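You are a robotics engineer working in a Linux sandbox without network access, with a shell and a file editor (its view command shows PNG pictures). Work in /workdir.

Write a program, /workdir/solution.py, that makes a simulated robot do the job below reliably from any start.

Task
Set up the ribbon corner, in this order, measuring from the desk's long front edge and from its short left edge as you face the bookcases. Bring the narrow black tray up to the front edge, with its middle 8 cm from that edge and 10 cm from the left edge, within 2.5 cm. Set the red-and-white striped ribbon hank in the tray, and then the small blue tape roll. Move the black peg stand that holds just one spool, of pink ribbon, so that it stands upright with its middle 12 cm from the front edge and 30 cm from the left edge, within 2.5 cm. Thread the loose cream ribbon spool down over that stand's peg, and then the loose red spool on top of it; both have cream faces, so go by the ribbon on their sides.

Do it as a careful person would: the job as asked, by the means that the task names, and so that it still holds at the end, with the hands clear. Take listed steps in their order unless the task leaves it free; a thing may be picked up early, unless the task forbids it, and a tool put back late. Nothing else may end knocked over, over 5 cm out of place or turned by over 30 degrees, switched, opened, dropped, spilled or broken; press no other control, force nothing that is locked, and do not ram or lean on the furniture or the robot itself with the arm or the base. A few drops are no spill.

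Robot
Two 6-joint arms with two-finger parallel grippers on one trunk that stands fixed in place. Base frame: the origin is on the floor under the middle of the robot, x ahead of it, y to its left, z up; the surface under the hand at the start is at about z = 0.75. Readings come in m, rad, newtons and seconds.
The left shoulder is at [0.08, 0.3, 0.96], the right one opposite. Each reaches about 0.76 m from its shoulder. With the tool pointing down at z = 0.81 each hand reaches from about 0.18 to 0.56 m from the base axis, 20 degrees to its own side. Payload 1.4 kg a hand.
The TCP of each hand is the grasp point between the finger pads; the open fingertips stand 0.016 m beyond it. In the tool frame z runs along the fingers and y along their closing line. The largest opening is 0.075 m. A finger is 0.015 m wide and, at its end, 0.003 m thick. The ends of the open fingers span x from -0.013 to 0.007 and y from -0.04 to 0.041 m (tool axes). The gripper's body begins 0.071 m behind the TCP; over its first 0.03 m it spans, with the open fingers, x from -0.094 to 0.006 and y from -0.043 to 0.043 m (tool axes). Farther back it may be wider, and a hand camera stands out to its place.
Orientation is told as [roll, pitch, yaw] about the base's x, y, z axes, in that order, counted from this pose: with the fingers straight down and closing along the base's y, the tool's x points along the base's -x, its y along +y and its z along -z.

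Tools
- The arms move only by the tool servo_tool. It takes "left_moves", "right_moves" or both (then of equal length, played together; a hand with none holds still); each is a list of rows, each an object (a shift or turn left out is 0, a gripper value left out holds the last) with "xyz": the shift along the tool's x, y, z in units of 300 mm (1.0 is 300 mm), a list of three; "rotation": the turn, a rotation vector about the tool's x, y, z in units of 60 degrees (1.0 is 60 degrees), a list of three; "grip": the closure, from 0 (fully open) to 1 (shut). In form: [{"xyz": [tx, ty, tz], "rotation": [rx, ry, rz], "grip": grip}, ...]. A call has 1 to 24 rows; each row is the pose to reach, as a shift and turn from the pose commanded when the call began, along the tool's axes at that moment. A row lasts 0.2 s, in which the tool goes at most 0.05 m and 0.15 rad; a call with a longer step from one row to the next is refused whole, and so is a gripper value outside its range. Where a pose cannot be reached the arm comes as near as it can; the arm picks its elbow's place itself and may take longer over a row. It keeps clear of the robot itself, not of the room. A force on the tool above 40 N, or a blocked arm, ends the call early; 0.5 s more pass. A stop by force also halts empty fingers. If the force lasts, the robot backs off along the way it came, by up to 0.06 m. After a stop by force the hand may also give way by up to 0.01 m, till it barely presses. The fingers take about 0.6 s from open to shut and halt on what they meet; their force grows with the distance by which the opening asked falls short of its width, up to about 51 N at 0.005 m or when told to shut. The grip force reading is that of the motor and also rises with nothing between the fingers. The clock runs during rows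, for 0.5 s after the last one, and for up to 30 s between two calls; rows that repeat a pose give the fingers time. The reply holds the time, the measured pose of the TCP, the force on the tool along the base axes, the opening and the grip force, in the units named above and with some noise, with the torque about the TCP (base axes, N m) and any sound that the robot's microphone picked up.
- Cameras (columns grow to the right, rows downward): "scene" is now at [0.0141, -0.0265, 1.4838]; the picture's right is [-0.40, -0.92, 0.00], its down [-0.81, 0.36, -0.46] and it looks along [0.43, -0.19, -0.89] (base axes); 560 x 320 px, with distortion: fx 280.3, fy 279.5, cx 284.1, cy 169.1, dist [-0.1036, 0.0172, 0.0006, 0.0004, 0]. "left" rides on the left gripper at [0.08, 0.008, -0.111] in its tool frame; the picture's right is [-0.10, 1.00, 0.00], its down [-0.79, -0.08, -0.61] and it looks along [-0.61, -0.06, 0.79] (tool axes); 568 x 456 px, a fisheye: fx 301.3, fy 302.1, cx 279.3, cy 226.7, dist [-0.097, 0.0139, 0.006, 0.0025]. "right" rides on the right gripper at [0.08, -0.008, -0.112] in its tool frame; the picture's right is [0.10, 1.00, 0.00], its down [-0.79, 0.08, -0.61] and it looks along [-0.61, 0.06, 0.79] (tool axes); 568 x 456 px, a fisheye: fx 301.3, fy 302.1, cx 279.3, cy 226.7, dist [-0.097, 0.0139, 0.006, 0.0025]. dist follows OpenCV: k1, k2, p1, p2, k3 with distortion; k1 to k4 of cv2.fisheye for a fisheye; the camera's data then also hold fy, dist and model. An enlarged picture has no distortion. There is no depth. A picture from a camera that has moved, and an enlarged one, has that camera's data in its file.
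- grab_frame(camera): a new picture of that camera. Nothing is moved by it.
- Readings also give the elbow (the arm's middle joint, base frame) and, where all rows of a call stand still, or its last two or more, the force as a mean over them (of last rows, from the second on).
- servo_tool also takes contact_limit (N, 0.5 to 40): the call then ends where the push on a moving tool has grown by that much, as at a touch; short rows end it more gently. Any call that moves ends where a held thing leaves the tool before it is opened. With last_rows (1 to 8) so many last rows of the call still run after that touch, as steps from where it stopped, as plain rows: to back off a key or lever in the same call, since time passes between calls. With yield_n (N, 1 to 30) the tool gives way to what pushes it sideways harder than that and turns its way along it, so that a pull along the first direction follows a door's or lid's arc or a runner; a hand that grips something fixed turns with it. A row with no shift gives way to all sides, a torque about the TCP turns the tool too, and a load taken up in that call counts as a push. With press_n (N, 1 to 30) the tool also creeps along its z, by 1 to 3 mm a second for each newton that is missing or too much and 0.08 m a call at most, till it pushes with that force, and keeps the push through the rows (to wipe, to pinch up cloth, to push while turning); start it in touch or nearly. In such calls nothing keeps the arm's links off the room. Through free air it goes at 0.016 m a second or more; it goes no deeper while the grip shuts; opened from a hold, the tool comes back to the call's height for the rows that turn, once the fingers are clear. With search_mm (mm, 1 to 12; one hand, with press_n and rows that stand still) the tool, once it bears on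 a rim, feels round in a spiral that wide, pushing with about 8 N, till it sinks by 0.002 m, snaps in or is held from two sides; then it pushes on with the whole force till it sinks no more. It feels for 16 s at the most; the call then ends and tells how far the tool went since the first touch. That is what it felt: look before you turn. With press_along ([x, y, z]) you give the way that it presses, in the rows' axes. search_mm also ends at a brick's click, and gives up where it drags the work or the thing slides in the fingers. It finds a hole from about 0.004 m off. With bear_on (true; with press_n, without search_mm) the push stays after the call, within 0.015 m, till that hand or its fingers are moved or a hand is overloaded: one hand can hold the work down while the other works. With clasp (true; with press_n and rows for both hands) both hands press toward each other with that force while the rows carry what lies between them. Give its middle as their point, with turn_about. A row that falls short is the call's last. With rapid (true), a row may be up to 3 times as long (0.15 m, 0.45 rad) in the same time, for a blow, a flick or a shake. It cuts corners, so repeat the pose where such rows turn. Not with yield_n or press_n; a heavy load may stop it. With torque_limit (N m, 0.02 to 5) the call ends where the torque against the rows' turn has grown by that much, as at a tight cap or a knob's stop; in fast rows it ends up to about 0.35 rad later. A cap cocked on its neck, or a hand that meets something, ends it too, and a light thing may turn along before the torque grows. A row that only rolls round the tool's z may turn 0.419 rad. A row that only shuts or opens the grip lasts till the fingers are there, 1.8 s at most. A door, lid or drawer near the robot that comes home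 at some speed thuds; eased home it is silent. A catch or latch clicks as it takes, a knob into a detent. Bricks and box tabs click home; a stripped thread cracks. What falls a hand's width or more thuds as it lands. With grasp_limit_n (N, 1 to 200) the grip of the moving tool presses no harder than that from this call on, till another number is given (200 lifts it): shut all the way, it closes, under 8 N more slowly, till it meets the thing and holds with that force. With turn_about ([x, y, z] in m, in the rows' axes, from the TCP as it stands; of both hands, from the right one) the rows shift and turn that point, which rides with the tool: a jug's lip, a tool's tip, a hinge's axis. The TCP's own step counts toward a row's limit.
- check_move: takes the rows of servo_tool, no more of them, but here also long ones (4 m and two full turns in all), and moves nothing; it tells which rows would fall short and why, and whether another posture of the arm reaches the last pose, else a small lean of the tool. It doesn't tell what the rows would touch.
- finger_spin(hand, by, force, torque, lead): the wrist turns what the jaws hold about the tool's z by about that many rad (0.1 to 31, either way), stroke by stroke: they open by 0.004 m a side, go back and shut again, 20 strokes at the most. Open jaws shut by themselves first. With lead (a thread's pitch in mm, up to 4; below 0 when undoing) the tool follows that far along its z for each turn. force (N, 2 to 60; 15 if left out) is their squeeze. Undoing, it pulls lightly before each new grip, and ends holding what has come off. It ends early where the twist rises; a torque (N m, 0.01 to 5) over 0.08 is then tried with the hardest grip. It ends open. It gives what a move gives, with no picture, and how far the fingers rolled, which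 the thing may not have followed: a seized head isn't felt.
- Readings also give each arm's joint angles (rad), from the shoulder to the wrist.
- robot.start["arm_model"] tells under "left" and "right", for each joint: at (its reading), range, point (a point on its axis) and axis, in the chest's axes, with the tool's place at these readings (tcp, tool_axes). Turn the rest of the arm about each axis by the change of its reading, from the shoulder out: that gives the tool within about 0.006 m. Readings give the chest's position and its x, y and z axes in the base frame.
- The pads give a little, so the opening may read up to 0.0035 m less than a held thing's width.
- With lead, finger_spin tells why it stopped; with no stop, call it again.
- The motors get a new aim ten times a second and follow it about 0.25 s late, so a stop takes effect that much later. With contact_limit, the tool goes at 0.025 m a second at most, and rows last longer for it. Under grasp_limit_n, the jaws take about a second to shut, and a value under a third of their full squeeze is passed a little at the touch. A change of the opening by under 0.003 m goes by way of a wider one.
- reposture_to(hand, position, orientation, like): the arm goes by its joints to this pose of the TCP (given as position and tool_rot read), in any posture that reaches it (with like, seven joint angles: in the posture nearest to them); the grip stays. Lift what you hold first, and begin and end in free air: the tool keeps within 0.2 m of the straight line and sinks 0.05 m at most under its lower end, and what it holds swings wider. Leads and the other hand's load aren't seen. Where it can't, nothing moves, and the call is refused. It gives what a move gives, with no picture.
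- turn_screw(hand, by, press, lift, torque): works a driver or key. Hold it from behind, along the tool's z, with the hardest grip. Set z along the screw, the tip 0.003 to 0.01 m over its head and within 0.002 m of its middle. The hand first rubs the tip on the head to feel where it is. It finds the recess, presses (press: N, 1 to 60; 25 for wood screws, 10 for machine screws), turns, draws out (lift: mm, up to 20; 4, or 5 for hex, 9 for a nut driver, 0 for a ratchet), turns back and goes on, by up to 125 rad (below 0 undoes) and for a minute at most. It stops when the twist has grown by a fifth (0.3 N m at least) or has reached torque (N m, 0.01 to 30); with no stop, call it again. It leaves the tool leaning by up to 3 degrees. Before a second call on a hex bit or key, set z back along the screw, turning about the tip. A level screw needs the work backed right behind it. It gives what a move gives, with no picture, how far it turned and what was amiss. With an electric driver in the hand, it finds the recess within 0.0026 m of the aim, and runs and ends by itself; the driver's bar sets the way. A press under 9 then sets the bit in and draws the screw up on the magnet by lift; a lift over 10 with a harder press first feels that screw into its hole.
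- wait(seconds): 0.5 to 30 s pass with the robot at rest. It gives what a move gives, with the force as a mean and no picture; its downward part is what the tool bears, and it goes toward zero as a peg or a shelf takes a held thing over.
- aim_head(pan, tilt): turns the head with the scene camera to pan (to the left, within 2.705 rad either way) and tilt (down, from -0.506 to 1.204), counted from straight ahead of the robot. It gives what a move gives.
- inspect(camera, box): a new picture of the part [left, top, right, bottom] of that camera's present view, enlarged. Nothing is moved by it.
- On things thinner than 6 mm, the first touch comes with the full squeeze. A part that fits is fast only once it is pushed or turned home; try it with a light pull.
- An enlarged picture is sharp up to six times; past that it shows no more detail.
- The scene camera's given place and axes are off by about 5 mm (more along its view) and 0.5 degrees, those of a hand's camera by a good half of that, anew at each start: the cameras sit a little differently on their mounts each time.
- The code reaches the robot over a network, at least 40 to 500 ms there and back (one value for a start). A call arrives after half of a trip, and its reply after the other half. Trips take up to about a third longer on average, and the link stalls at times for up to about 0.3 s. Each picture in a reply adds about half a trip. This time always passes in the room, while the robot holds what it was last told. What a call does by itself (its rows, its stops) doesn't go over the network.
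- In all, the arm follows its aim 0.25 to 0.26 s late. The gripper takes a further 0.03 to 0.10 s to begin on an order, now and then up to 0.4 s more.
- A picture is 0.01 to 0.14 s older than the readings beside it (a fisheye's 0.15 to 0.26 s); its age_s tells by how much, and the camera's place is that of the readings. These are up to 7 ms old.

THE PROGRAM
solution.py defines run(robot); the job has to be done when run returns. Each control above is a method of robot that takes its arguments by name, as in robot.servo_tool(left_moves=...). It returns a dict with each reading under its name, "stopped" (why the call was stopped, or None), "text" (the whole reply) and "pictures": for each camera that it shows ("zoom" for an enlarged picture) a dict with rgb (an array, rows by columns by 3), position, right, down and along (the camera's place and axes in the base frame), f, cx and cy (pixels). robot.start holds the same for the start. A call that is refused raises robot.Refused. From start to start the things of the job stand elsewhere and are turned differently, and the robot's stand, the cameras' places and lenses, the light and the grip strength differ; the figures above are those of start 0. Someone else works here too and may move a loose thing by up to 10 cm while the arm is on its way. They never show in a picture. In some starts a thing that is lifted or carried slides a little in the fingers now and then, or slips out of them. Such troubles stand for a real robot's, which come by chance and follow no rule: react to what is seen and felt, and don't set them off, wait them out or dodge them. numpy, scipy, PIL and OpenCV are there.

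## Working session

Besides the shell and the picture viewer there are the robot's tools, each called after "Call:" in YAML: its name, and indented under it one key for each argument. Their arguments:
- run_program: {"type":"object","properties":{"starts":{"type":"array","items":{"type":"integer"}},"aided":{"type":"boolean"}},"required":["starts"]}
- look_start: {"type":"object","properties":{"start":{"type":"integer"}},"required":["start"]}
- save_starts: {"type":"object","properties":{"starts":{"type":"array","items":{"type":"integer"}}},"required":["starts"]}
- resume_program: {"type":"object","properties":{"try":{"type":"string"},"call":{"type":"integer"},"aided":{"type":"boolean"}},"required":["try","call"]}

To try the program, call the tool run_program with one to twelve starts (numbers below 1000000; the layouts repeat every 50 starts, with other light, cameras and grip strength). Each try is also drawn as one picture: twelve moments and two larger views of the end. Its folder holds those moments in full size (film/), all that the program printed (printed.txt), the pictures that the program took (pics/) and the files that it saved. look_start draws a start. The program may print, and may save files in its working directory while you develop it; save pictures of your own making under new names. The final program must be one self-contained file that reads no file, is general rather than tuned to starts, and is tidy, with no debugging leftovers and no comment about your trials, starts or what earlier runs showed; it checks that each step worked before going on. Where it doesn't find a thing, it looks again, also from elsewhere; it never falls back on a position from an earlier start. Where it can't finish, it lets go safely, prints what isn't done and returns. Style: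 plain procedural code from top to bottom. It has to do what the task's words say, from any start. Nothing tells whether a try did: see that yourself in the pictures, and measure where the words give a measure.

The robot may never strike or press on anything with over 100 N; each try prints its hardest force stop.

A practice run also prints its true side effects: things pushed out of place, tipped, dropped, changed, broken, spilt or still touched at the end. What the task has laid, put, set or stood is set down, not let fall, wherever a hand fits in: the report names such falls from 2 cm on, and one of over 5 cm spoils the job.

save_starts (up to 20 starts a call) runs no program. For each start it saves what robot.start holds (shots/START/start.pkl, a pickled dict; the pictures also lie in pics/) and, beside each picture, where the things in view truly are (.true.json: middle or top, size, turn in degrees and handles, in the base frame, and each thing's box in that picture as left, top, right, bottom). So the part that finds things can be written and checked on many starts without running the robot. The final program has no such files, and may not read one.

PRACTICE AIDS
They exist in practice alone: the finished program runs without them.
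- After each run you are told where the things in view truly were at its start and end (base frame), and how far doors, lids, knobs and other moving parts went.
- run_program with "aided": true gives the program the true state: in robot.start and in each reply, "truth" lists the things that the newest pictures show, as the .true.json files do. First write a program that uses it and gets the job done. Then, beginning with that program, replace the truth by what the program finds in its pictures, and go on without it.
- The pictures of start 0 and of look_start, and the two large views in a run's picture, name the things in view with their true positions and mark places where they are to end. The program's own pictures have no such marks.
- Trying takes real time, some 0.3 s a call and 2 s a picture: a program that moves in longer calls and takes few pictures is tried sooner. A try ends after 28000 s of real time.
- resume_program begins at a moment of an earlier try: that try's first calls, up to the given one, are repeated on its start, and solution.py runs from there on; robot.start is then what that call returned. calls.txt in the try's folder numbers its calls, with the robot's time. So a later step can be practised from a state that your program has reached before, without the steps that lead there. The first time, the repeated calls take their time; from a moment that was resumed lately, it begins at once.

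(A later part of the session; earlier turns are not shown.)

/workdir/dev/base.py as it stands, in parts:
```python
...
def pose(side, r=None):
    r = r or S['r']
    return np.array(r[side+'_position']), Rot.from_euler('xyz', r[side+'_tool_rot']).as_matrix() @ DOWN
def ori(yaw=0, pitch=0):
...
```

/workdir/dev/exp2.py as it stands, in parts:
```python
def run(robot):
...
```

View /workdir/view/a.png

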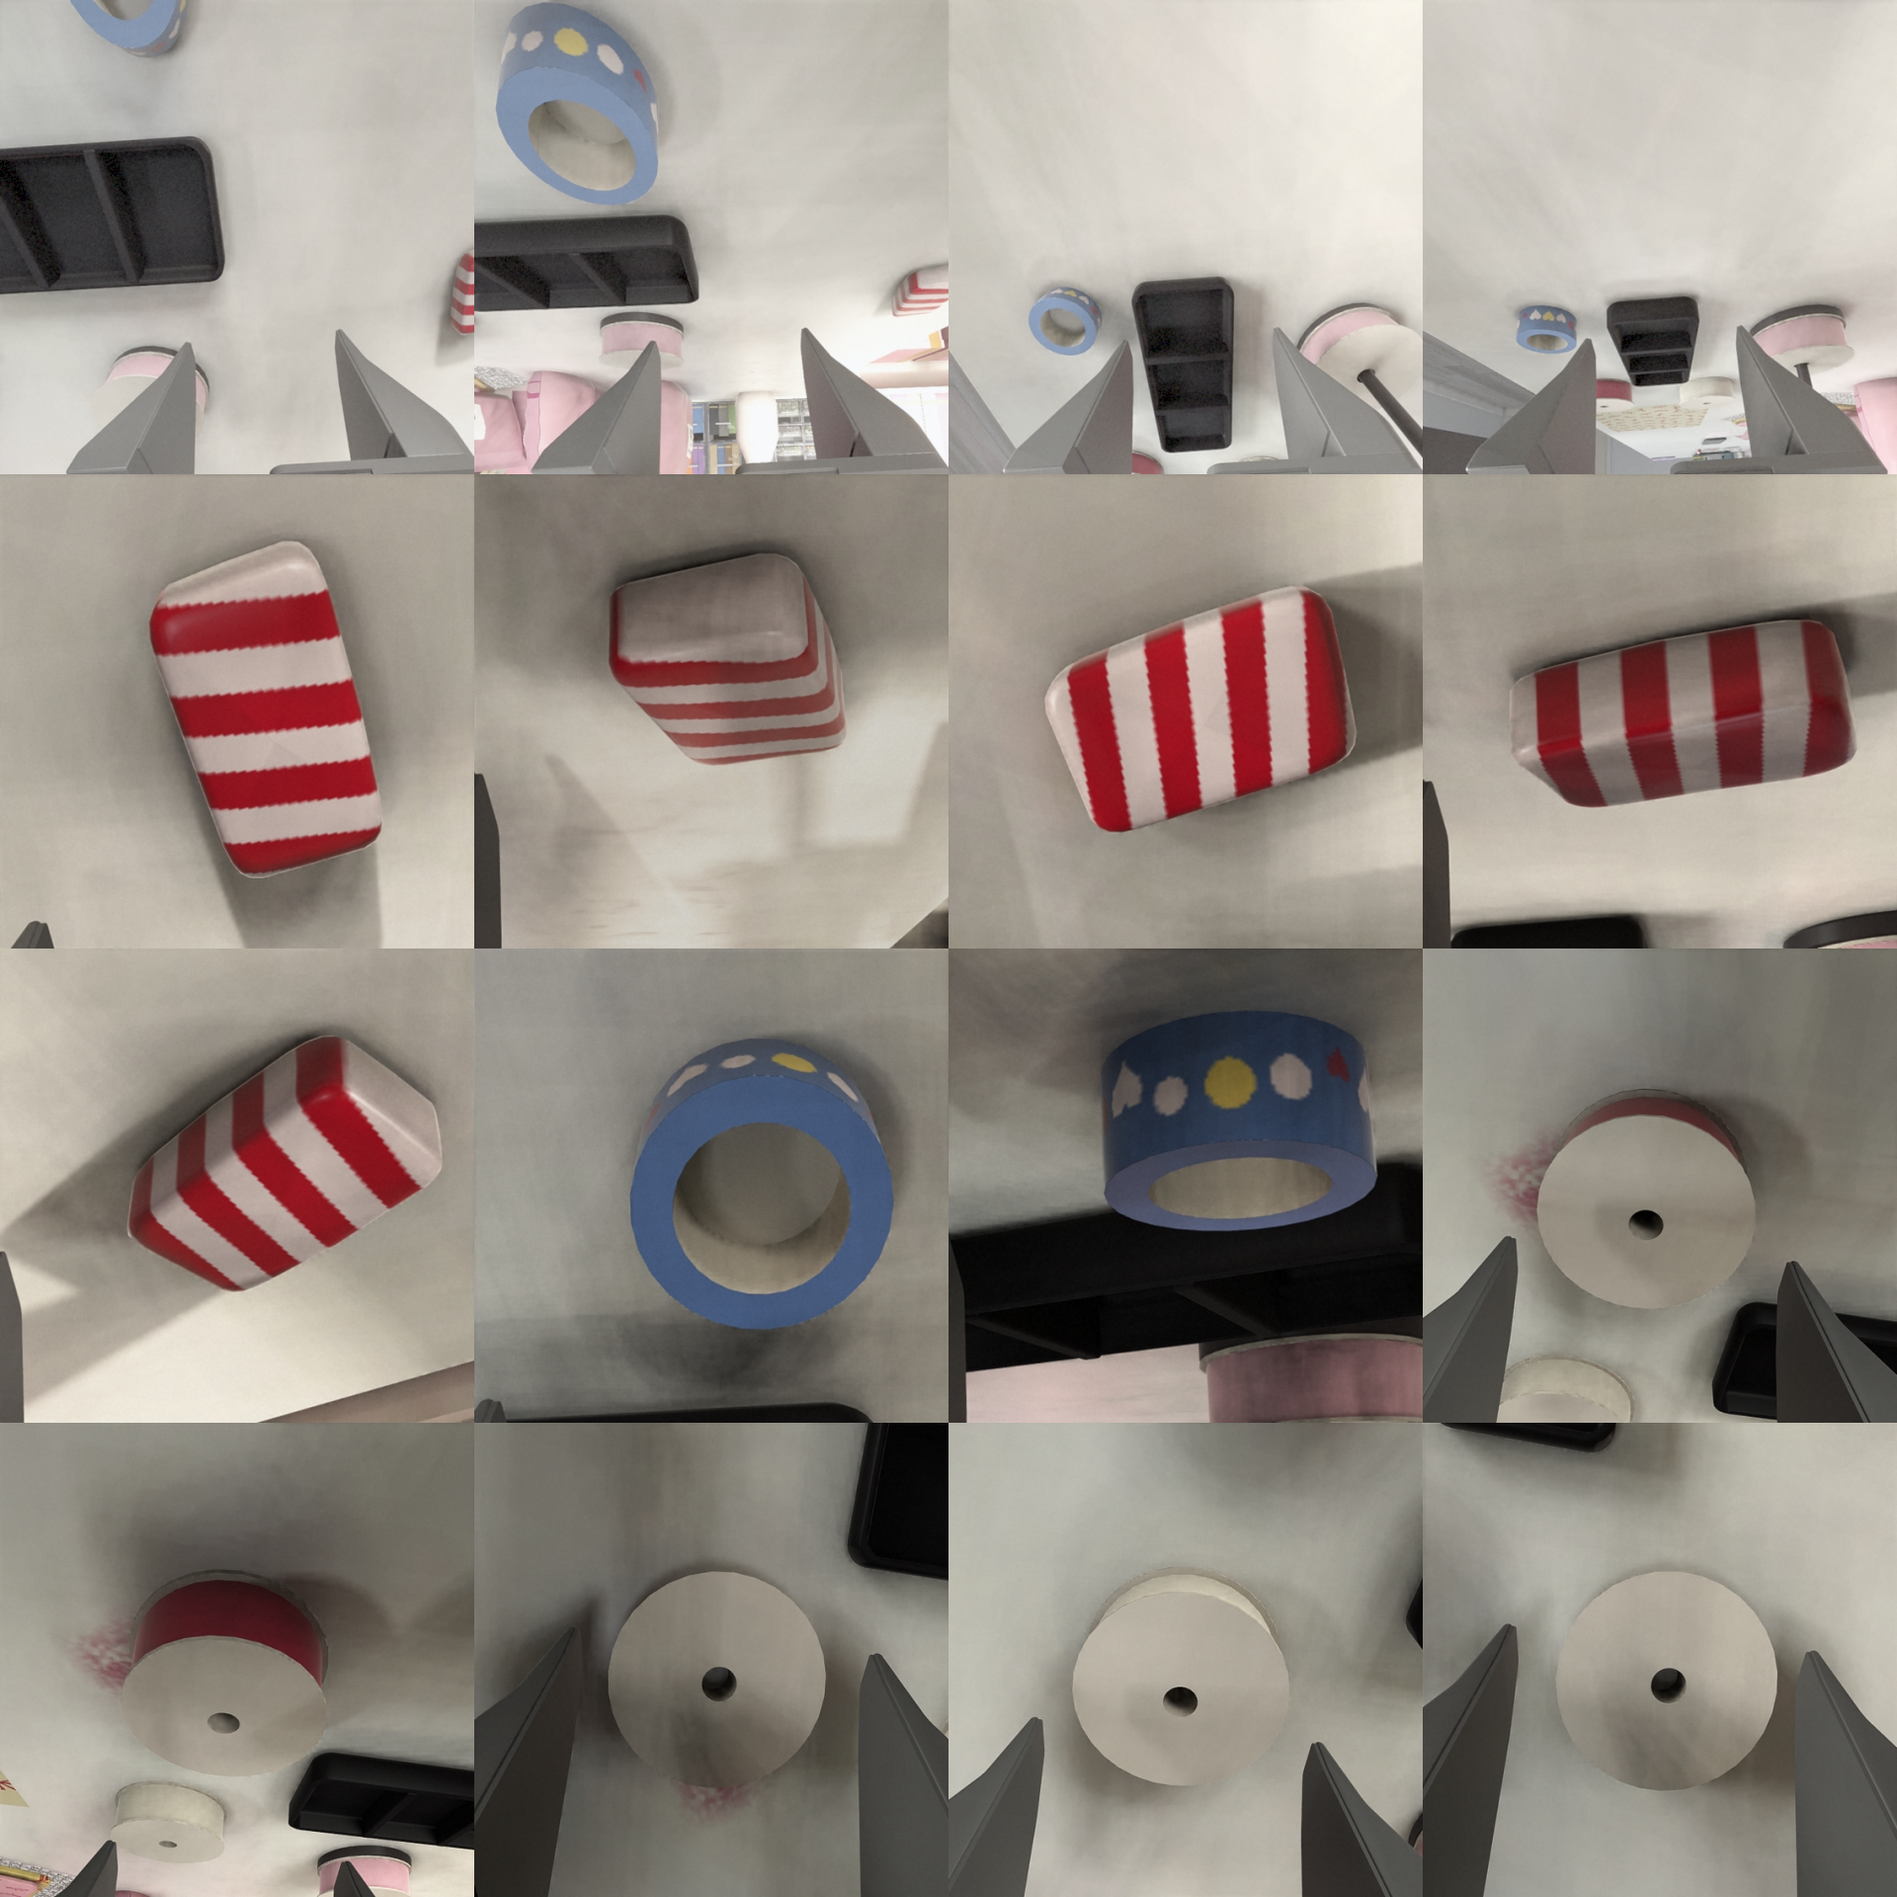

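```bash
cd /workdir; cat > dev/p1_geom.py <<'E'
"""Sets up the ribbon corner: tray, hank, tape roll, peg stand and two spools."""
import cv2
import numpy as np
from scipy.spatial.transform import Rotation

UP = np.array([0.0, 0.0, 1.0])
TOOL_DOWN = np.diag([-1.0, 1.0, -1.0])
DESK_Z = 0.75

# Sizes of the things, in metres.
TRAY_SIZE = np.array([0.056, 0.135, 0.017])
TRAY_FLOOR, TRAY_WALL, TRAY_DIVIDER = 0.004, 0.003, 0.0225
HANK_SIZE = np.array([0.047, 0.027, 0.015])
HANK_ROUNDING, STRIPE_WIDTH, STRIPE_START, STRIPE_SLANT = 0.0045, 0.00625, -0.0185, 0.2
ROLL_RADIUS, ROLL_BORE, ROLL_HEIGHT = 0.0175, 0.0118, 0.016
SPOOL_RADIUS, SPOOL_BORE, SPOOL_HEIGHT, RIBBON_RADIUS = 0.034, 0.0055, 0.023, 0.032
PEG_RADIUS, STAND_HEIGHT, STAND_FOOT = 0.004, 0.14, 0.008
TRAY_CORNER, TRAY_UNDER, TRAY_LIP = 0.007, 0.003, 0.001


# ---------------------------------------------------------------- geometry

def norm(v):
    return np.linalg.norm(v, axis=-1)


def unit(v):
    return v / np.maximum(norm(v), 1e-12)[..., None]


def turn(vector):
    return Rotation.from_rotvec(vector).as_matrix()


def turn_vector(matrix):
    return Rotation.from_matrix(matrix).as_rotvec()


def turn_onto(a, b):
    """The shortest rotation that takes direction a to direction b."""
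    axis = np.cross(a, b)
    return turn(unit(axis) * np.arctan2(norm(axis), a @ b))


def angle_between(a, b):
    return np.arctan2(norm(np.cross(a, b)), a @ b)


def frame(rotation, position):
    result = np.eye(4)
    result[:3, :3], result[:3, 3] = rotation, position
    return result


def upright(position, yaw=0.0):
    return frame(turn(UP * yaw), position)


def shifted(pose, shift):
    return frame(pose[:3, :3], pose[:3, 3] + shift)


def inverse(pose):
    return frame(pose[:3, :3].T, -pose[:3, :3].T @ pose[:3, 3])


def apply(pose, points):
    return np.asarray(points) @ pose[:3, :3].T + pose[:3, 3]


def ring(radius, z, count=48):
    a = (np.arange(count) + 0.5) * 2 * np.pi / count
    return np.column_stack([radius * np.cos(a), radius * np.sin(a), np.full(count, z)])


def rounded_outline(half_x, half_y, radius, z):
    circle = ring(radius, z, 24)
    return circle + np.sign(circle) * [half_x - radius, half_y - radius, 0]


# ---------------------------------------------------------------- cameras

def camera_axes(view):
    return np.array([view["right"], view["down"], view["along"]])


def project(view, points):
    local = (np.asarray(points, float) - view["position"]) @ camera_axes(view).T
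    x, y, z = local[..., 0], local[..., 1], local[..., 2]
    if view.get("model") == "fisheye":
        off_axis = np.maximum(np.hypot(x, y), 1e-12)
        a = np.arctan2(off_axis, z)
        gain = a * np.polyval([*view["dist"][::-1], 1.0], a * a) / off_axis
        x, y = x * gain, y * gain
    else:
        x, y = x / np.maximum(z, 1e-3), y / np.maximum(z, 1e-3)
        if view.get("model") == "radial":
            k1, k2, p1, p2, k3 = view["dist"]
            r2 = x * x + y * y
            gain = np.polyval([k3, k2, k1, 1.0], r2)
            x, y = (x * gain + 2 * p1 * x * y + p2 * (r2 + 2 * x * x),
                    y * gain + p1 * (r2 + 2 * y * y) + 2 * p2 * x * y)
    return np.stack([view["f"] * x + view["cx"], view.get("fy", view["f"]) * y + view["cy"]], -1)


def sight_line(view, pixel):
    """The direction in which a pixel looks."""
    matrix = np.array([[view["f"], 0, view["cx"]], [0, view.get("fy", view["f"]), view["cy"]], [0, 0, 1.0]])
    pixel = np.array([[pixel]], float)
    if view.get("model") == "fisheye":
        xy = cv2.fisheye.undistortPoints(pixel, matrix, np.array(view["dist"], float))
    else:
        xy = cv2.undistortPoints(pixel, matrix, np.array(view.get("dist", np.zeros(5)), float))
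    return unit(np.append(xy.ravel(), 1.0) @ camera_axes(view))


def point_at_height(view, pixel, z):
    ray = sight_line(view, pixel)
    return view["position"] + ray * (z - view["position"][2]) / min(ray[2], -1e-3)


def sample(image, pixels):
    pixels = np.asarray(pixels, np.float32)
    grid = pixels.reshape(pixels.shape[0], -1, 2)
    values = cv2.remap(image, grid[..., 0], grid[..., 1], cv2.INTER_LINEAR, borderMode=cv2.BORDER_REPLICATE)
    return values.reshape(pixels.shape[:-1] + image.shape[2:])


def in_picture(view, pixels, border=2):
    height, width = view["rgb"].shape[:2]
    return np.all((pixels >= border) & (pixels <= [width - 1 - border, height - 1 - border]), axis=-1)


E
cat > dev/p2_fit.py <<'E'
# ---------------------------------------------------------------- shapes and their edges

DARK, RED, BLUE, CREAM = range(4)


def prepared(picture):
    """The picture with its colours measured against the white desk, as four layers."""
    view = dict(picture)
    rgb = cv2.GaussianBlur(picture["rgb"].astype(np.float32), (0, 0), 0.7)
    thinned = rgb[::4, ::4].reshape(-1, 3)
    light = thinned.mean(1)
    bright = thinned[light >= 0.6 * np.percentile(light, 90)]
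    tint = bright / np.maximum(bright.mean(1, keepdims=True), 1.0)
    plain = norm(tint - np.median(tint, axis=0))
    view["white"] = np.maximum(np.median(bright[plain <= np.median(plain)], axis=0), 1.0)
    r, g, b = np.moveaxis(rgb / view["white"], -1, 0)
    view["light"] = ((r + g + b) / 3).astype(np.float32)
    view["layers"] = np.stack([1 - view["light"], r - g, b - r, r - (g + b) / 2], -1).astype(np.float32)
    view["hidden"] = np.zeros(r.shape, np.uint8)
    return view


def edge_rows(points, outward, along, layer):
    """One row for each edge point: its place, the way out of the coloured side, the edge's run."""
    return np.column_stack([points, outward, along, np.full(len(points), layer)])


def silhouette(vertices, eye, spacing, layer):
    """The outline of a convex body as seen from the eye."""
    ahead = unit(vertices.mean(0) - eye)
    rays = (vertices - eye) @ turn_onto(UP, ahead)
    flat = rays[:, :2] / np.maximum(rays[:, 2:], 1e-3)
    loop = vertices[cv2.convexHull((flat * 1000).astype(np.float32), returnPoints=False).ravel()]
    runs = np.roll(loop, -1, axis=0) - loop
    lengths = norm(np.cross(runs, ahead))
    ends = np.cumsum(lengths)
    stations = np.arange(spacing / 2, ends[-1], spacing)
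    which = np.searchsorted(ends, stations)
    points = loop[which] + runs[which] * (1 - (ends[which] - stations) / lengths[which])[:, None]
    return edge_rows(points, points - vertices.mean(0), unit(runs[which]), layer)


def circle_edges(radius, z, count, layer, sense=1.0):
    points = ring(radius, z, count)
    radial = points * [1, 1, 0] / radius
    return edge_rows(points, sense * radial, np.cross(UP, radial), layer)


def tray_edges(eye):
    half = TRAY_SIZE / 2
    levels = [(-half[2], TRAY_UNDER), (0.3 * TRAY_UNDER - half[2], 0.3 * TRAY_UNDER), (TRAY_UNDER - half[2], 0.0),
              (half[2] - TRAY_LIP, 0.0), (half[2], TRAY_LIP)]
    body = [rounded_outline(half[0] - inset, half[1] - inset, TRAY_CORNER - inset, z) for z, inset in levels]
    return silhouette(np.vstack(body), eye, 0.003, DARK)


def roll_edges(eye):
    top = ROLL_HEIGHT / 2 * (1 if eye[2] > 0 else -1)
    body = np.vstack([ring(ROLL_RADIUS, top), ring(ROLL_RADIUS, -top)])
    return np.vstack([silhouette(body, eye, 0.0015, BLUE), circle_edges(ROLL_BORE, top, 40, BLUE, -1.0)])


def hank_edges(eye):
    core = HANK_SIZE / 2 - HANK_ROUNDING
    ball = np.vstack([ring(np.cos(a), np.sin(a), 16) for a in np.radians(np.arange(-75, 76, 30))])
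    outline = silhouette(np.sign(ball) * core + ball * HANK_ROUNDING, eye, 0.001, RED)
    band = (outline[:, 0] - STRIPE_SLANT * outline[:, 1] - STRIPE_START) / STRIPE_WIDTH
    rows = [outline[(np.abs(band % 2 - 0.5) < 0.35) & (band > 0) | (band > 6.2)]]
    girth = [(y, s * HANK_SIZE[2] / 2, 0, s) for y in np.linspace(-core[1], core[1], 7) for s in (-1, 1)]
    girth += [(s * HANK_SIZE[1] / 2, z, s, 0) for z in np.linspace(-core[2], core[2], 3) for s in (-1, 1)]
    y, z, normal_y, normal_z = np.array(girth).T
    normals = np.column_stack([0 * y, normal_y, normal_z])
    for index in range(7):
        points = np.column_stack([STRIPE_START + index * STRIPE_WIDTH + STRIPE_SLANT * y, y, z])
        outward = np.tile([1.0 if index % 2 else -1.0, 0, 0], (len(y), 1))
        along = unit(np.cross(normals, [1.0, -STRIPE_SLANT, 0]))
        seen = (np.sum(normals * unit(eye - points), 1) > 0.25) & (np.abs(points[:, 0]) < core[0] + 0.001)
        rows.append(edge_rows(points, outward, along, RED)[seen])
    return np.vstack(rows)


def spool_edges(eye):
    top = SPOOL_HEIGHT / 2 * (1 if eye[2] > 0 else -1)
    return np.vstack([circle_edges(SPOOL_RADIUS, top, 96, CREAM), circle_edges(SPOOL_BORE, top, 24, DARK)])


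def peg_edges(eye):
    across = unit(np.cross(UP, eye))
    heights = np.linspace(0.045, STAND_HEIGHT - 0.004, 24)
    rows = [edge_rows(heights[:, None] * UP + s * PEG_RADIUS * across, np.tile(s * across, (24, 1)),
                      np.tile(UP, (24, 1)), DARK) for s in (-1, 1)]
    tip = circle_edges(PEG_RADIUS, STAND_HEIGHT, 24, DARK)
    beyond = -1.0 if eye[2] > STAND_HEIGHT else 1.0
    return np.vstack(rows + [tip[beyond * (tip[:, 3:6] @ unit(eye * [1, 1, 0])) > 0.3]])


def stand_edges(eye):
    face = circle_edges(SPOOL_RADIUS, STAND_FOOT + SPOOL_HEIGHT, 72, CREAM)
    foot = circle_edges(SPOOL_RADIUS, 0.0, 72, DARK)
    return np.vstack([peg_edges(eye), face, foot[np.sum(foot[:, 3:6] * unit(eye - foot[:, :3]), 1) > 0.2]])


# ---------------------------------------------------------------- fitting a shape to a picture

def edges_in_view(view, shape, pose):
    """The shape's visible edge points: places, pixels, outward normals in the picture, layers."""
    rows = shape(apply(inverse(pose), view["position"]))
    points = apply(pose, rows[:, :3])
    pixels = project(view, points)
    outward = project(view, points + 1e-4 * unit(rows[:, 3:6]) @ pose[:3, :3].T) - pixels
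    along = unit(project(view, points + 1e-4 * rows[:, 6:9] @ pose[:3, :3].T) - pixels)
    normals = along[:, ::-1] * [1, -1]
    normals *= np.sign(np.sum(normals * outward, 1, keepdims=True))
    seen = in_picture(view, pixels)
    index = np.round(pixels[seen]).astype(int)
    seen[seen] = view["hidden"][index[:, 1], index[:, 0]] == 0
    return points[seen], pixels[seen], normals[seen], rows[seen, 9].astype(int)


def edge_strength(fall, layers):
    """How well a fall in the four layers suits each point's kind of edge; 1 is a clear edge."""
    kind = layers.reshape((-1,) + (1,) * (fall.ndim - 2))
    faint = np.hypot(fall[..., DARK] / 0.012, fall[..., CREAM] / 0.006)
    return np.select([kind == DARK, kind == RED, kind == BLUE],
                     [fall[..., DARK] / 0.04, fall[..., RED] / 0.035, fall[..., BLUE] / 0.025], faint)


def measure_edges(view, pixels, normals, layers, reach):
    """For each edge point the distance to the picture's edge along its normal, and that edge's strength."""
    steps = np.arange(-np.ceil(reach) - 1.5, np.ceil(reach) + 1.6, 0.5)
    along = normals[:, ::-1] * [1, -1]
    spots = pixels[:, None] + steps[None, :, None] * normals[:, None]
    profile = np.mean([sample(view["layers"], spots + s * along[:, None]) for s in (-1.0, 0.0, 1.0)], axis=0)
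    strength = edge_strength((profile[:, :-4] - profile[:, 4:]) / 2, layers)
    steps = steps[3:-3]
    middle = strength[:, 1:-1]
    peaks = np.where((middle >= strength[:, :-2]) & (middle > strength[:, 2:]), np.maximum(middle, 0), 0)
    best = np.argmax(np.sqrt(peaks) * np.exp(-0.7 * (steps / reach) ** 2), axis=1)
    rows = np.arange(len(best))
    before, peak, after = (strength[rows, best + k] for k in range(3))
    fine = np.clip(0.5 * (before - after) / np.minimum(before - 2 * peak + after, -1e-6), -1, 1)
    return steps[best] + 0.5 * fine, peaks[rows, best]


def pixels_per_metre(view, point):
    across = unit(np.cross(point - view["position"], view["down"]))
    return norm(project(view, point + 1e-3 * across) - project(view, point)) / 1e-3


def fit(view, shape, guess, reach=0.004, tilt=0.08, height=0.02, depth=0.05):
    """Moves a shape until its edges lie on the picture's.

    Tilt, height and depth say how far it may stray from the guess. Returns the pose, the share of
    the shape's edges that the picture confirms, and the pose's covariance (turn, then shift).
    """
    pose = guess
    scale = pixels_per_metre(view, guess[:3, 3])
    ray = unit(guess[:3, 3] - view["position"])
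    prior = np.diag([tilt, tilt, 0.3, 0.1, 0.1, height]) ** 2
    prior = np.linalg.inv(prior)
    prior[3:, 3:] += np.outer(ray, ray) / depth ** 2
    share, covariance = 0.0, np.linalg.inv(prior)
    for span in np.maximum(reach * scale * np.array([1, 1, 0.7, 0.5, 0.3, 0.2, 0.1, 0.1]), 2.0):
        points, pixels, normals, layers = edges_in_view(view, shape, pose)
        if len(points) < 12:
            return pose, 0.0, covariance
        gap, strength = measure_edges(view, pixels, normals, layers, span)
        trust = np.clip(strength - 0.3, 0, 1)
        lever = points - pose[:3, 3]
        motions = [np.cross(axis, lever) for axis in np.eye(3)] + list(np.eye(3))
        slopes = np.column_stack([np.sum((project(view, points + 1e-5 * m) - pixels) * normals, 1) / 1e-5
                                  for m in motions])
        strayed = np.concatenate([turn_vector(pose[:3, :3] @ guess[:3, :3].T), pose[:3, 3] - guess[:3, 3]])
        step = np.zeros(6)
        for width in np.geomspace(span, max(0.2 * span, 0.5), 5):
            weight = trust / (1 + ((gap - slopes @ step) / width) ** 2) ** 2
            covariance = np.linalg.inv(slopes.T @ (slopes * weight[:, None]) + prior)
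            step = covariance @ (slopes.T @ (weight * gap) - prior @ strayed)
        pose = frame(turn(step[:3]) @ pose[:3, :3], pose[:3, 3] + step[3:])
        close = np.abs(gap - slopes @ step) < max(0.7, 0.00035 * scale)
        share = np.mean(close & (strength > 0.6))
    return pose, share, covariance


def slide_to_match(view, shape, guesses, reach):
    """Tries each guess at every shift across the line of sight and returns the best match."""
    centre = guesses[0][:3, 3]
    scale = pixels_per_metre(view, centre)
    shrink = min(1.0, 1000.0 / scale)
    small = cv2.resize(view["layers"], None, fx=shrink, fy=shrink, interpolation=cv2.INTER_AREA)
    small = cv2.GaussianBlur(small, (0, 0), 0.8)
    span = int(reach * scale * shrink) + 1
    falls = [np.pad(-np.gradient(small, axis=axis), ((span, span + 1), (span, span + 1), (0, 0))) for axis in (1, 0)]
    best_score, best = -1.0, guesses[0]
    for guess in guesses:
        _, pixels, normals, layers = edges_in_view(view, shape, guess)
        if len(pixels) < 12:
            continue
        corners = np.round((pixels + 0.5) * shrink - 0.5).astype(int)
        score = np.zeros((2 * span + 1, 2 * span + 1), np.float32)
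        for (u, v), normal, layer in zip(corners, normals, layers):
            window = (slice(v, v + 2 * span + 1), slice(u, u + 2 * span + 1))
            fall = normal[0] * falls[0][window] + normal[1] * falls[1][window]
            score += np.tanh(np.maximum(edge_strength(fall[None], layer[None])[0], 0) / 2) * (0.4 if layer == CREAM else 1)
        score /= len(pixels)
        if score.max() > best_score:
            shift = (np.array(np.unravel_index(np.argmax(score), score.shape))[::-1] - span) / shrink
            ray = sight_line(view, project(view, guess[:3, 3]) + shift)
            before = guess[:3, 3] - view["position"]
            best_score, best = score.max(), frame(guess[:3, :3], view["position"] + ray * norm(before))
    return best


E
cat > dev/tools.py <<'E'
import pickle, glob, json, time, sys
def draw(view, items, scale=1.0, gamma=1.0):
    im = view['rgb'][...,::-1].copy()
    if gamma != 1: im = (255*(im/255.)**gamma).astype(np.uint8)
    im = cv2.resize(im, None, fx=scale, fy=scale, interpolation=cv2.INTER_CUBIC)
    for shape, pose, *col in items:
        pts, px, n, l = edges_in_view(view, shape, pose)
        for u in px:
            cv2.circle(im, tuple(np.round(((u+0.5)*scale-0.5)*16).astype(int)), 16, col[0] if col else (0,255,0), -1, cv2.LINE_AA, 4)
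    return im
def sheet(ims, cols, size=None, name='view/a.png'):
    if size: ims = [cv2.resize(i, (size, int(size*i.shape[0]/i.shape[1])), interpolation=cv2.INTER_AREA) for i in ims]
    h = max(i.shape[0] for i in ims); w = max(i.shape[1] for i in ims)
    out = np.zeros((h*((len(ims)+cols-1)//cols), w*cols, 3), np.uint8)
    for k, i in enumerate(ims): out[k//cols*h:k//cols*h+i.shape[0], k%cols*w:k%cols*w+i.shape[1]] = i
    cv2.imwrite(name, out)
def label(im, text, y=14):
    cv2.putText(im, text, (3,y), cv2.FONT_HERSHEY_SIMPLEX, 0.5, (0,0,0), 3, cv2.LINE_AA)
    cv2.putText(im, text, (3,y), cv2.FONT_HERSHEY_SIMPLEX, 0.5, (0,255,255), 1, cv2.LINE_AA)
    return im
def load_pic(path):
    d = json.load(open(path.replace('.png','.json')))
    d = {k:(np.array(v) if isinstance(v,list) else v) for k,v in d.items()}
    d['rgb'] = cv2.imread(path)[...,::-1].copy()
    return d
np.set_printoptions(precision=4, suppress=True, linewidth=170)
E
cat > dev/t1.py <<'E'
for f in ('p1_geom','p2_fit','tools'): exec(open(f'dev/{f}.py').read())
T,log=pickle.load(open('runs/007_start19/log.pkl','rb'))
P={'tray':(tray_edges,upright([0.383,-0.039,0.7585],np.radians(-1))),'hank':(hank_edges,upright([0.43,0.167,0.7575],np.radians(14))),'roll':(roll_edges,upright([0.315,0.01,0.758])),
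   'red':(spool_edges,upright([0.315,-0.149,0.7615])),'cream':(spool_edges,upright([0.435,-0.173,0.7615]))}
ims=[]
for n,side,r,full,z in log:
    for pic in (z,full):
        v=prepared(pic); shape,g=P[n]
        t0=time.time()
        g2=slide_to_match(v,shape,[shifted(g,(g[:3,3]-v['position'])*k) for k in (0,-.05,.05)],0.025)
        p,s,c=fit(v,shape,g2)
        print(n,'%.2f'%s,(p[:3,3]-g[:3,3])*1e3,np.degrees(turn_vector(p[:3,:3]@g[:3,:3].T)).round(1),'%.2fs'%(time.time()-t0))
        if pic is z: ims.append(draw(v,[(shape,p)],gamma=0.7))
sheet(ims,4,400)
E
python3 dev/t1.py
```

```text
tray 1.00 [-4.573   5.8588 -1.8612] [-1.1  1.1 -1.5] 0.05s
tray 0.99 [-4.7934  5.5806 -1.8787] [-1.1  2.6 -1.5] 0.05s
tray 0.96 [  3.7181   6.8219 -15.0855] [ 1.7  3.4 -2. ] 0.06s
tray 0.94 [  2.5646   6.6862 -14.5116] [ 1.6  4.1 -2.2] 0.06s
tray 0.98 [-1.6383  3.2938 -8.0888] [ 0.   3.1 -1.7] 0.05s
tray 0.97 [-1.9089  3.2792 -8.6223] [ 0.1  3.1 -1.7] 0.05s
tray 0.95 [-1.4956 -3.979  -4.4887] [-0.7  1.3 -1.9] 0.04s
tray 0.97 [-2.5337 -3.995  -5.9151] [-0.5  1.5 -2. ] 0.04s
hank 0.72 [-2.7341  4.764  -2.8759] [ 6.7 -3.5 -0.9] 0.05s
hank 0.81 [-2.664   4.5689 -4.7176] [ 3.  -3.1 -1.9] 0.05s
hank 0.76 [  6.3788   3.6463 -12.106 ] [ 1.   0.6 -5.7] 0.04s
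hank 0.70 [  6.0965   3.7352 -12.307 ] [ 1.3 -0.1 -4.9] 0.04s
hank 0.62 [ 1.5018  3.2581 -5.3951] [-11.6  -9.6  -1.2] 0.05s
hank 0.76 [ 0.1995  2.7597 -8.6224] [-5.1 -2.2 -2.5] 0.05s
hank 0.77 [ 1.3508 -4.5788 -3.1542] [-3.1 -1.  -2.2] 0.05s
hank 0.77 [ 1.2891 -3.3108 -2.8993] [ 0.  -1.  -1.5] 0.06s
hank 0.65 [-6.889   2.0023 -4.8254] [-2.2  1.1 -3.8] 0.05s
hank 0.71 [-6.0778  2.9821 -6.6368] [-0.   1.3 -3.5] 0.06s
roll 0.98 [-3.1012  6.2268  0.6547] [ -1.1   2.8 -20.4] 0.05s
roll 0.87 [-3.8742  6.3589 -0.7111] [-0.6  3.6  1.5] 0.05s
roll 0.94 [ 2.6509  5.9948 -8.84  ] [2.2 1.9 6.9] 0.05s
roll 0.85 [ 3.9854  5.1136 -9.7666] [1.6 1.3 4. ] 0.05s
red 1.00 [-4.7507 -4.1339  2.4774] [ 0.8  3.  -0. ] 0.05s
red 0.99 [-4.9492 -4.4116  2.405 ] [ 1.   3.3 -0. ] 0.05s
red 0.89 [-5.3439 -3.9447 -6.4942] [1.4 2.4 0. ] 0.04s
red 0.84 [-5.5369 -4.1096 -6.5981] [1.2 2.6 0.1] 0.05s
red 0.98 [-0.1342 -1.4397  3.2969] [ 2.1  4.  -0. ] 0.06s
red 0.97 [-0.4294 -1.0516  3.3534] [2.9 3.2 0. ] 0.05s
cream 0.93 [-4.5581 -1.3979  3.0537] [1.4 3.1 0. ] 0.05s
cream 0.91 [-4.7658 -1.7348  2.8271] [0.9 3.2 0. ] 0.05s
cream 0.97 [ 1.2613 -2.0054  4.7885] [2.4 3.7 0. ] 0.04s
cream 0.98 [ 0.9736 -1.6862  4.6634] [2.7 2.8 0. ] 0.05s
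```

View /workdir/view/a.png

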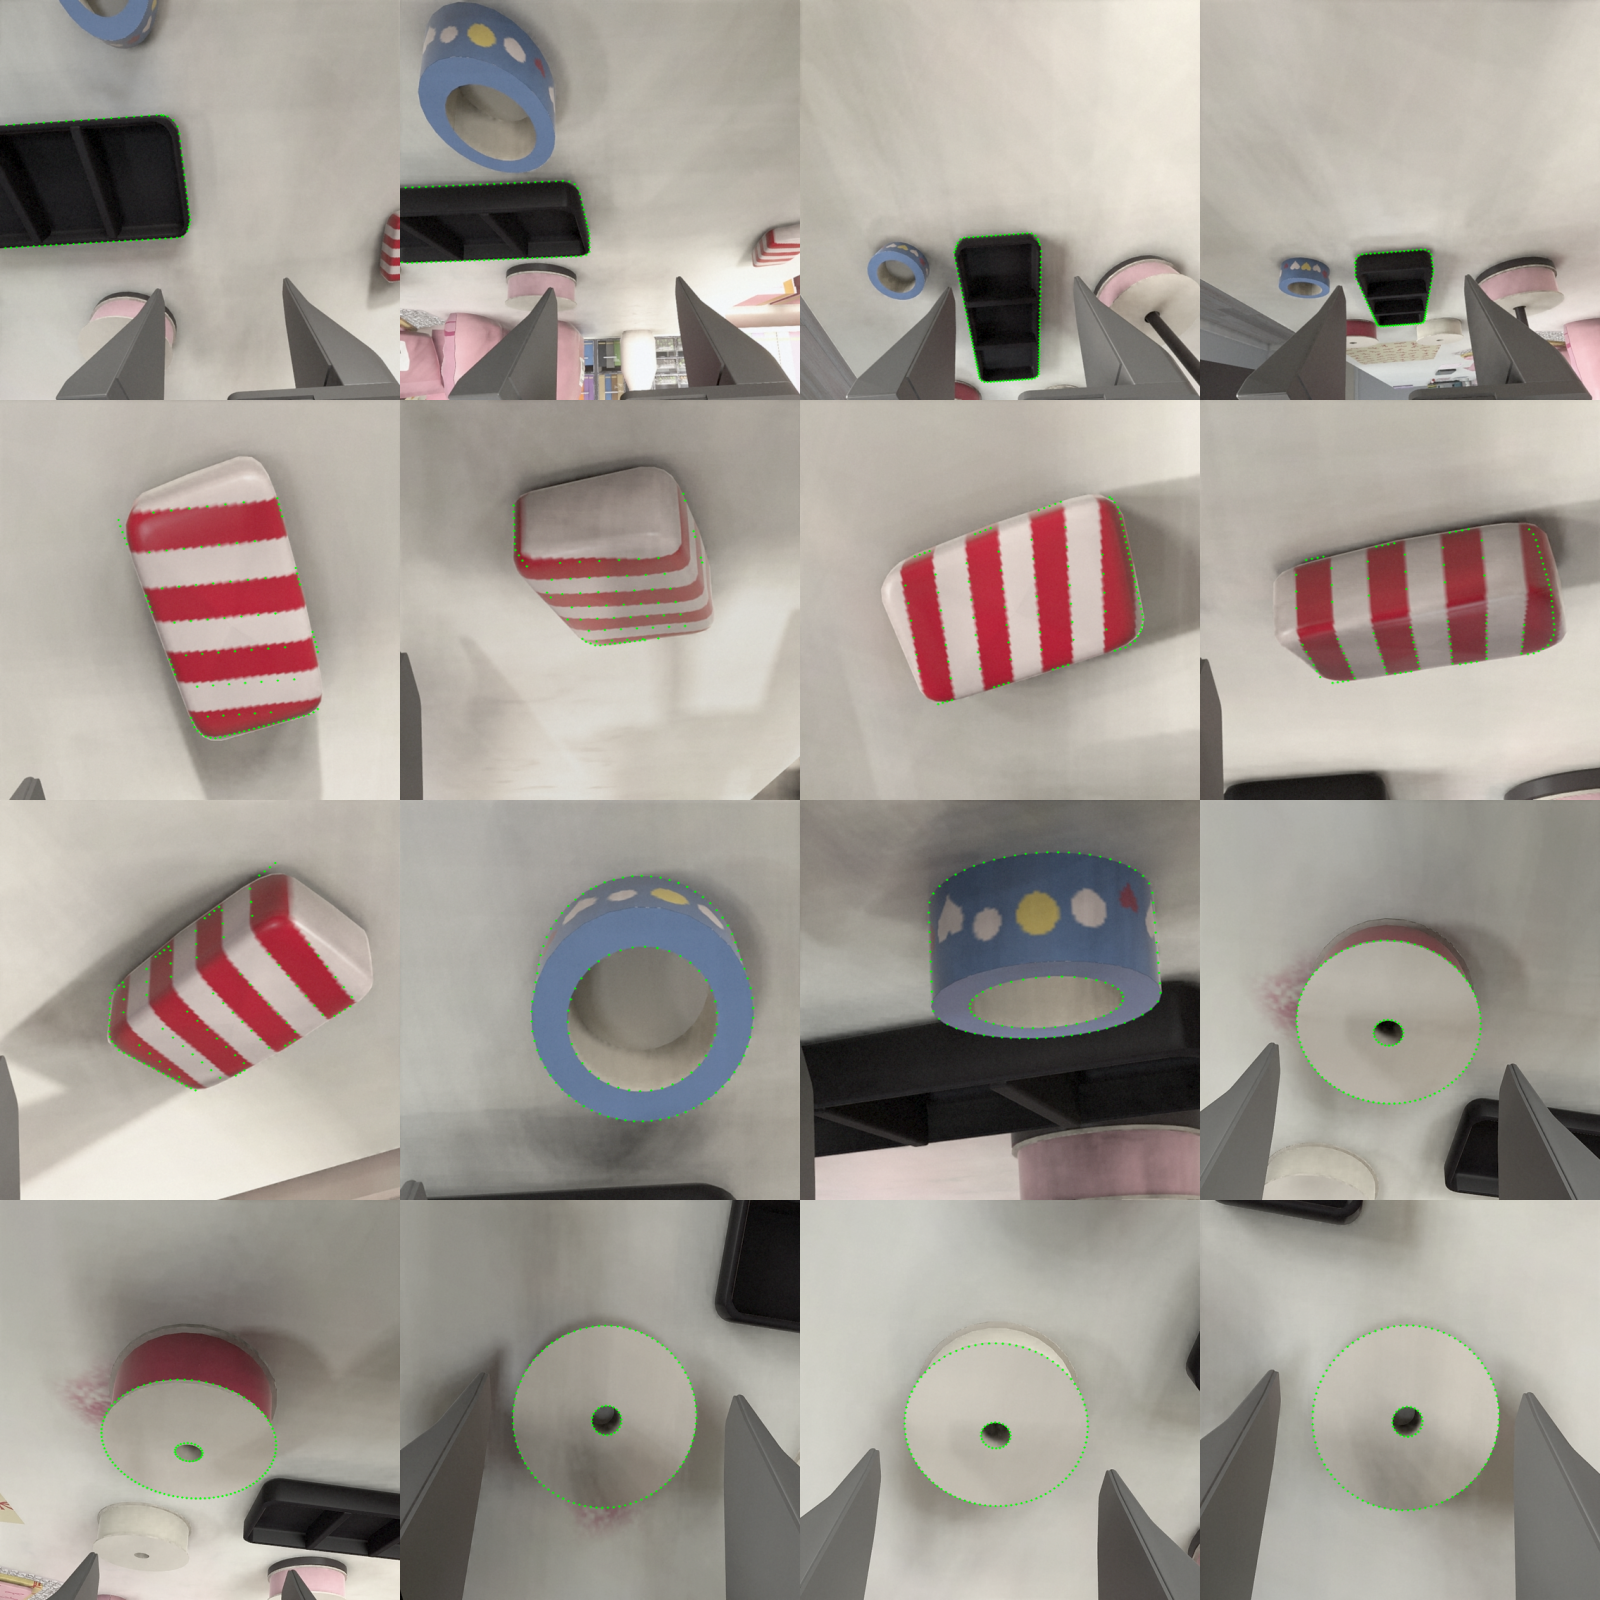

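```bash
cd /workdir; cat > dev/t2.py <<'E'
for f in ('p1_geom','p2_fit','tools'): exec(open(f'dev/{f}.py').read())
from scipy.optimize import minimize
T,log=pickle.load(open('runs/007_start19/log.pkl','rb'))
P={'tray':(tray_edges,upright([0.383,-0.039,0.7585],np.radians(-1))),'hank':(hank_edges,upright([0.43,0.167,0.7575],np.radians(14))),'roll':(roll_edges,upright([0.315,0.01,0.758])),
   'red':(spool_edges,upright([0.315,-0.149,0.7615])),'cream':(spool_edges,upright([0.435,-0.173,0.7615]))}
def calib(names,params,steps):
    V=[]
    for n,side,r,full,z in log:
        if n not in names: continue
        v=prepared(z); shape,g=P[n]
        g2=slide_to_match(v,shape,[shifted(g,(g[:3,3]-v['position'])*k) for k in (0,-.05,.05)],0.025)
        p=fit(v,shape,g2)[0]
        V.append((v,shape,frame(turn(np.radians([0,2,-1.5]))@g[:3,:3],p[:3,3]),g))
    def get(p): return eval(p)
    x0=np.array([get(p) for p in params]); steps=np.array(steps)
    def cost(x,show=False):
        for p,val in zip(params,x0+x*steps): exec(f'{p}={float(val)!r}',globals())
        tot=0
        for v,shape,p0,g in V:
            p,s,c=fit(v,shape,p0,reach=0.002,tilt=0.03)
            pts,px,nn,l=edges_in_view(v,shape,p)
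            gap,st=measure_edges(v,px,nn,l,6)
            gap=np.where(st>0.4,gap,6)
            tot+=np.mean(np.log(1+(gap/0.7)**2))
            if show: print('  %.2f'%s,(p[:3,3]-g[:3,3])*1e3,np.degrees(turn_vector(p[:3,:3]@g[:3,:3].T)).round(1))
        return tot/len(V)
    n=len(x0); print('before',cost(np.zeros(n)))
    res=minimize(cost,np.zeros(n),method='Nelder-Mead',options=dict(initial_simplex=np.vstack([np.zeros(n),np.eye(n)]),maxfev=70*n,xatol=0.02,fatol=1e-4))
    print(res.fun,dict(zip(params,(x0+res.x*steps).round(5)))); cost(res.x,True)
calib(['hank'],['HANK_ROUNDING','STRIPE_WIDTH','STRIPE_START','STRIPE_SLANT','HANK_SIZE[1]','HANK_SIZE[2]'],[0.001,0.0002,-0.001,0.03,0.0005,0.0005])
calib(['tray'],['TRAY_CORNER','TRAY_UNDER','TRAY_LIP','TRAY_SIZE[0]','TRAY_SIZE[2]'],[0.001,0.001,0.0005,0.0005,0.0005])
calib(['roll'],['ROLL_BORE','ROLL_HEIGHT'],[0.0003,0.0003])
calib(['red','cream'],['SPOOL_BORE'],[0.0002])
E
python3 dev/t2.py
```

```text
before 1.6629055219456923
1.2413107754061297 {'HANK_ROUNDING': np.float64(0.00415), 'STRIPE_WIDTH': np.float64(0.00618), 'STRIPE_START': np.float64(-0.01913), 'STRIPE_SLANT': np.float64(0.21233), 'HANK_SIZE[1]': np.float64(0.02727), 'HANK_SIZE[2]': np.float64(0.01492)}
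  0.86 [-2.6175  4.7972 -3.3192] [-0.6 -0.1 -1.8]
  0.76 [  7.4973   3.7079 -12.3378] [-0.1  1.3 -5.3]
  0.83 [ 0.3848  2.3694 -8.6733] [ 1.1  5.2 -2.9]
  0.83 [ 2.2047 -2.8574 -2.4668] [-1.  -0.3 -1.6]
  0.78 [-5.8205  3.3054 -6.3373] [ 0.4  2.4 -2.3]
before 0.10231144823184737
0.049742412993838976 {'TRAY_CORNER': np.float64(0.00825), 'TRAY_UNDER': np.float64(0.0045), 'TRAY_LIP': np.float64(0.00084), 'TRAY_SIZE[0]': np.float64(0.05566), 'TRAY_SIZE[2]': np.float64(0.01625)}
  1.00 [-4.8036  6.349  -0.1599] [-1.   2.4 -1.5]
  0.99 [  1.8502   7.3393 -14.2682] [ 1.6  2.1 -2. ]
  0.99 [-1.4851  4.3935 -6.8538] [ 0.   2.9 -1.7]
  0.99 [-1.32   -1.4935 -3.767 ] [-0.9  1.3 -1.9]
before 0.5655558958610185
0.32421800675988927 {'ROLL_BORE': np.float64(0.01188), 'ROLL_HEIGHT': np.float64(0.01579)}
  0.97 [-3.0902  6.2316  0.6919] [-0.4  3.4  2.3]
  0.91 [ 1.9052  6.2598 -8.4433] [ 2.1  2.1 -2.9]
before 0.26113357004581716
0.232060946052958 {'SPOOL_BORE': np.float64(0.00541)}
  1.00 [-4.7605 -4.1329  2.5157] [ 0.6  3.1 -3.4]
  0.86 [-5.3857 -3.9563 -6.4714] [ 1.3  2.5 -5.4]
  0.97 [-0.1015 -1.4515  3.2331] [ 1.8  3.9 -6.5]
  0.97 [-4.521  -1.4143  2.9787] [ 1.2  3.1 -5.1]
  0.98 [ 1.2958 -2.0412  4.6789] [ 2.   3.5 -7. ]
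```

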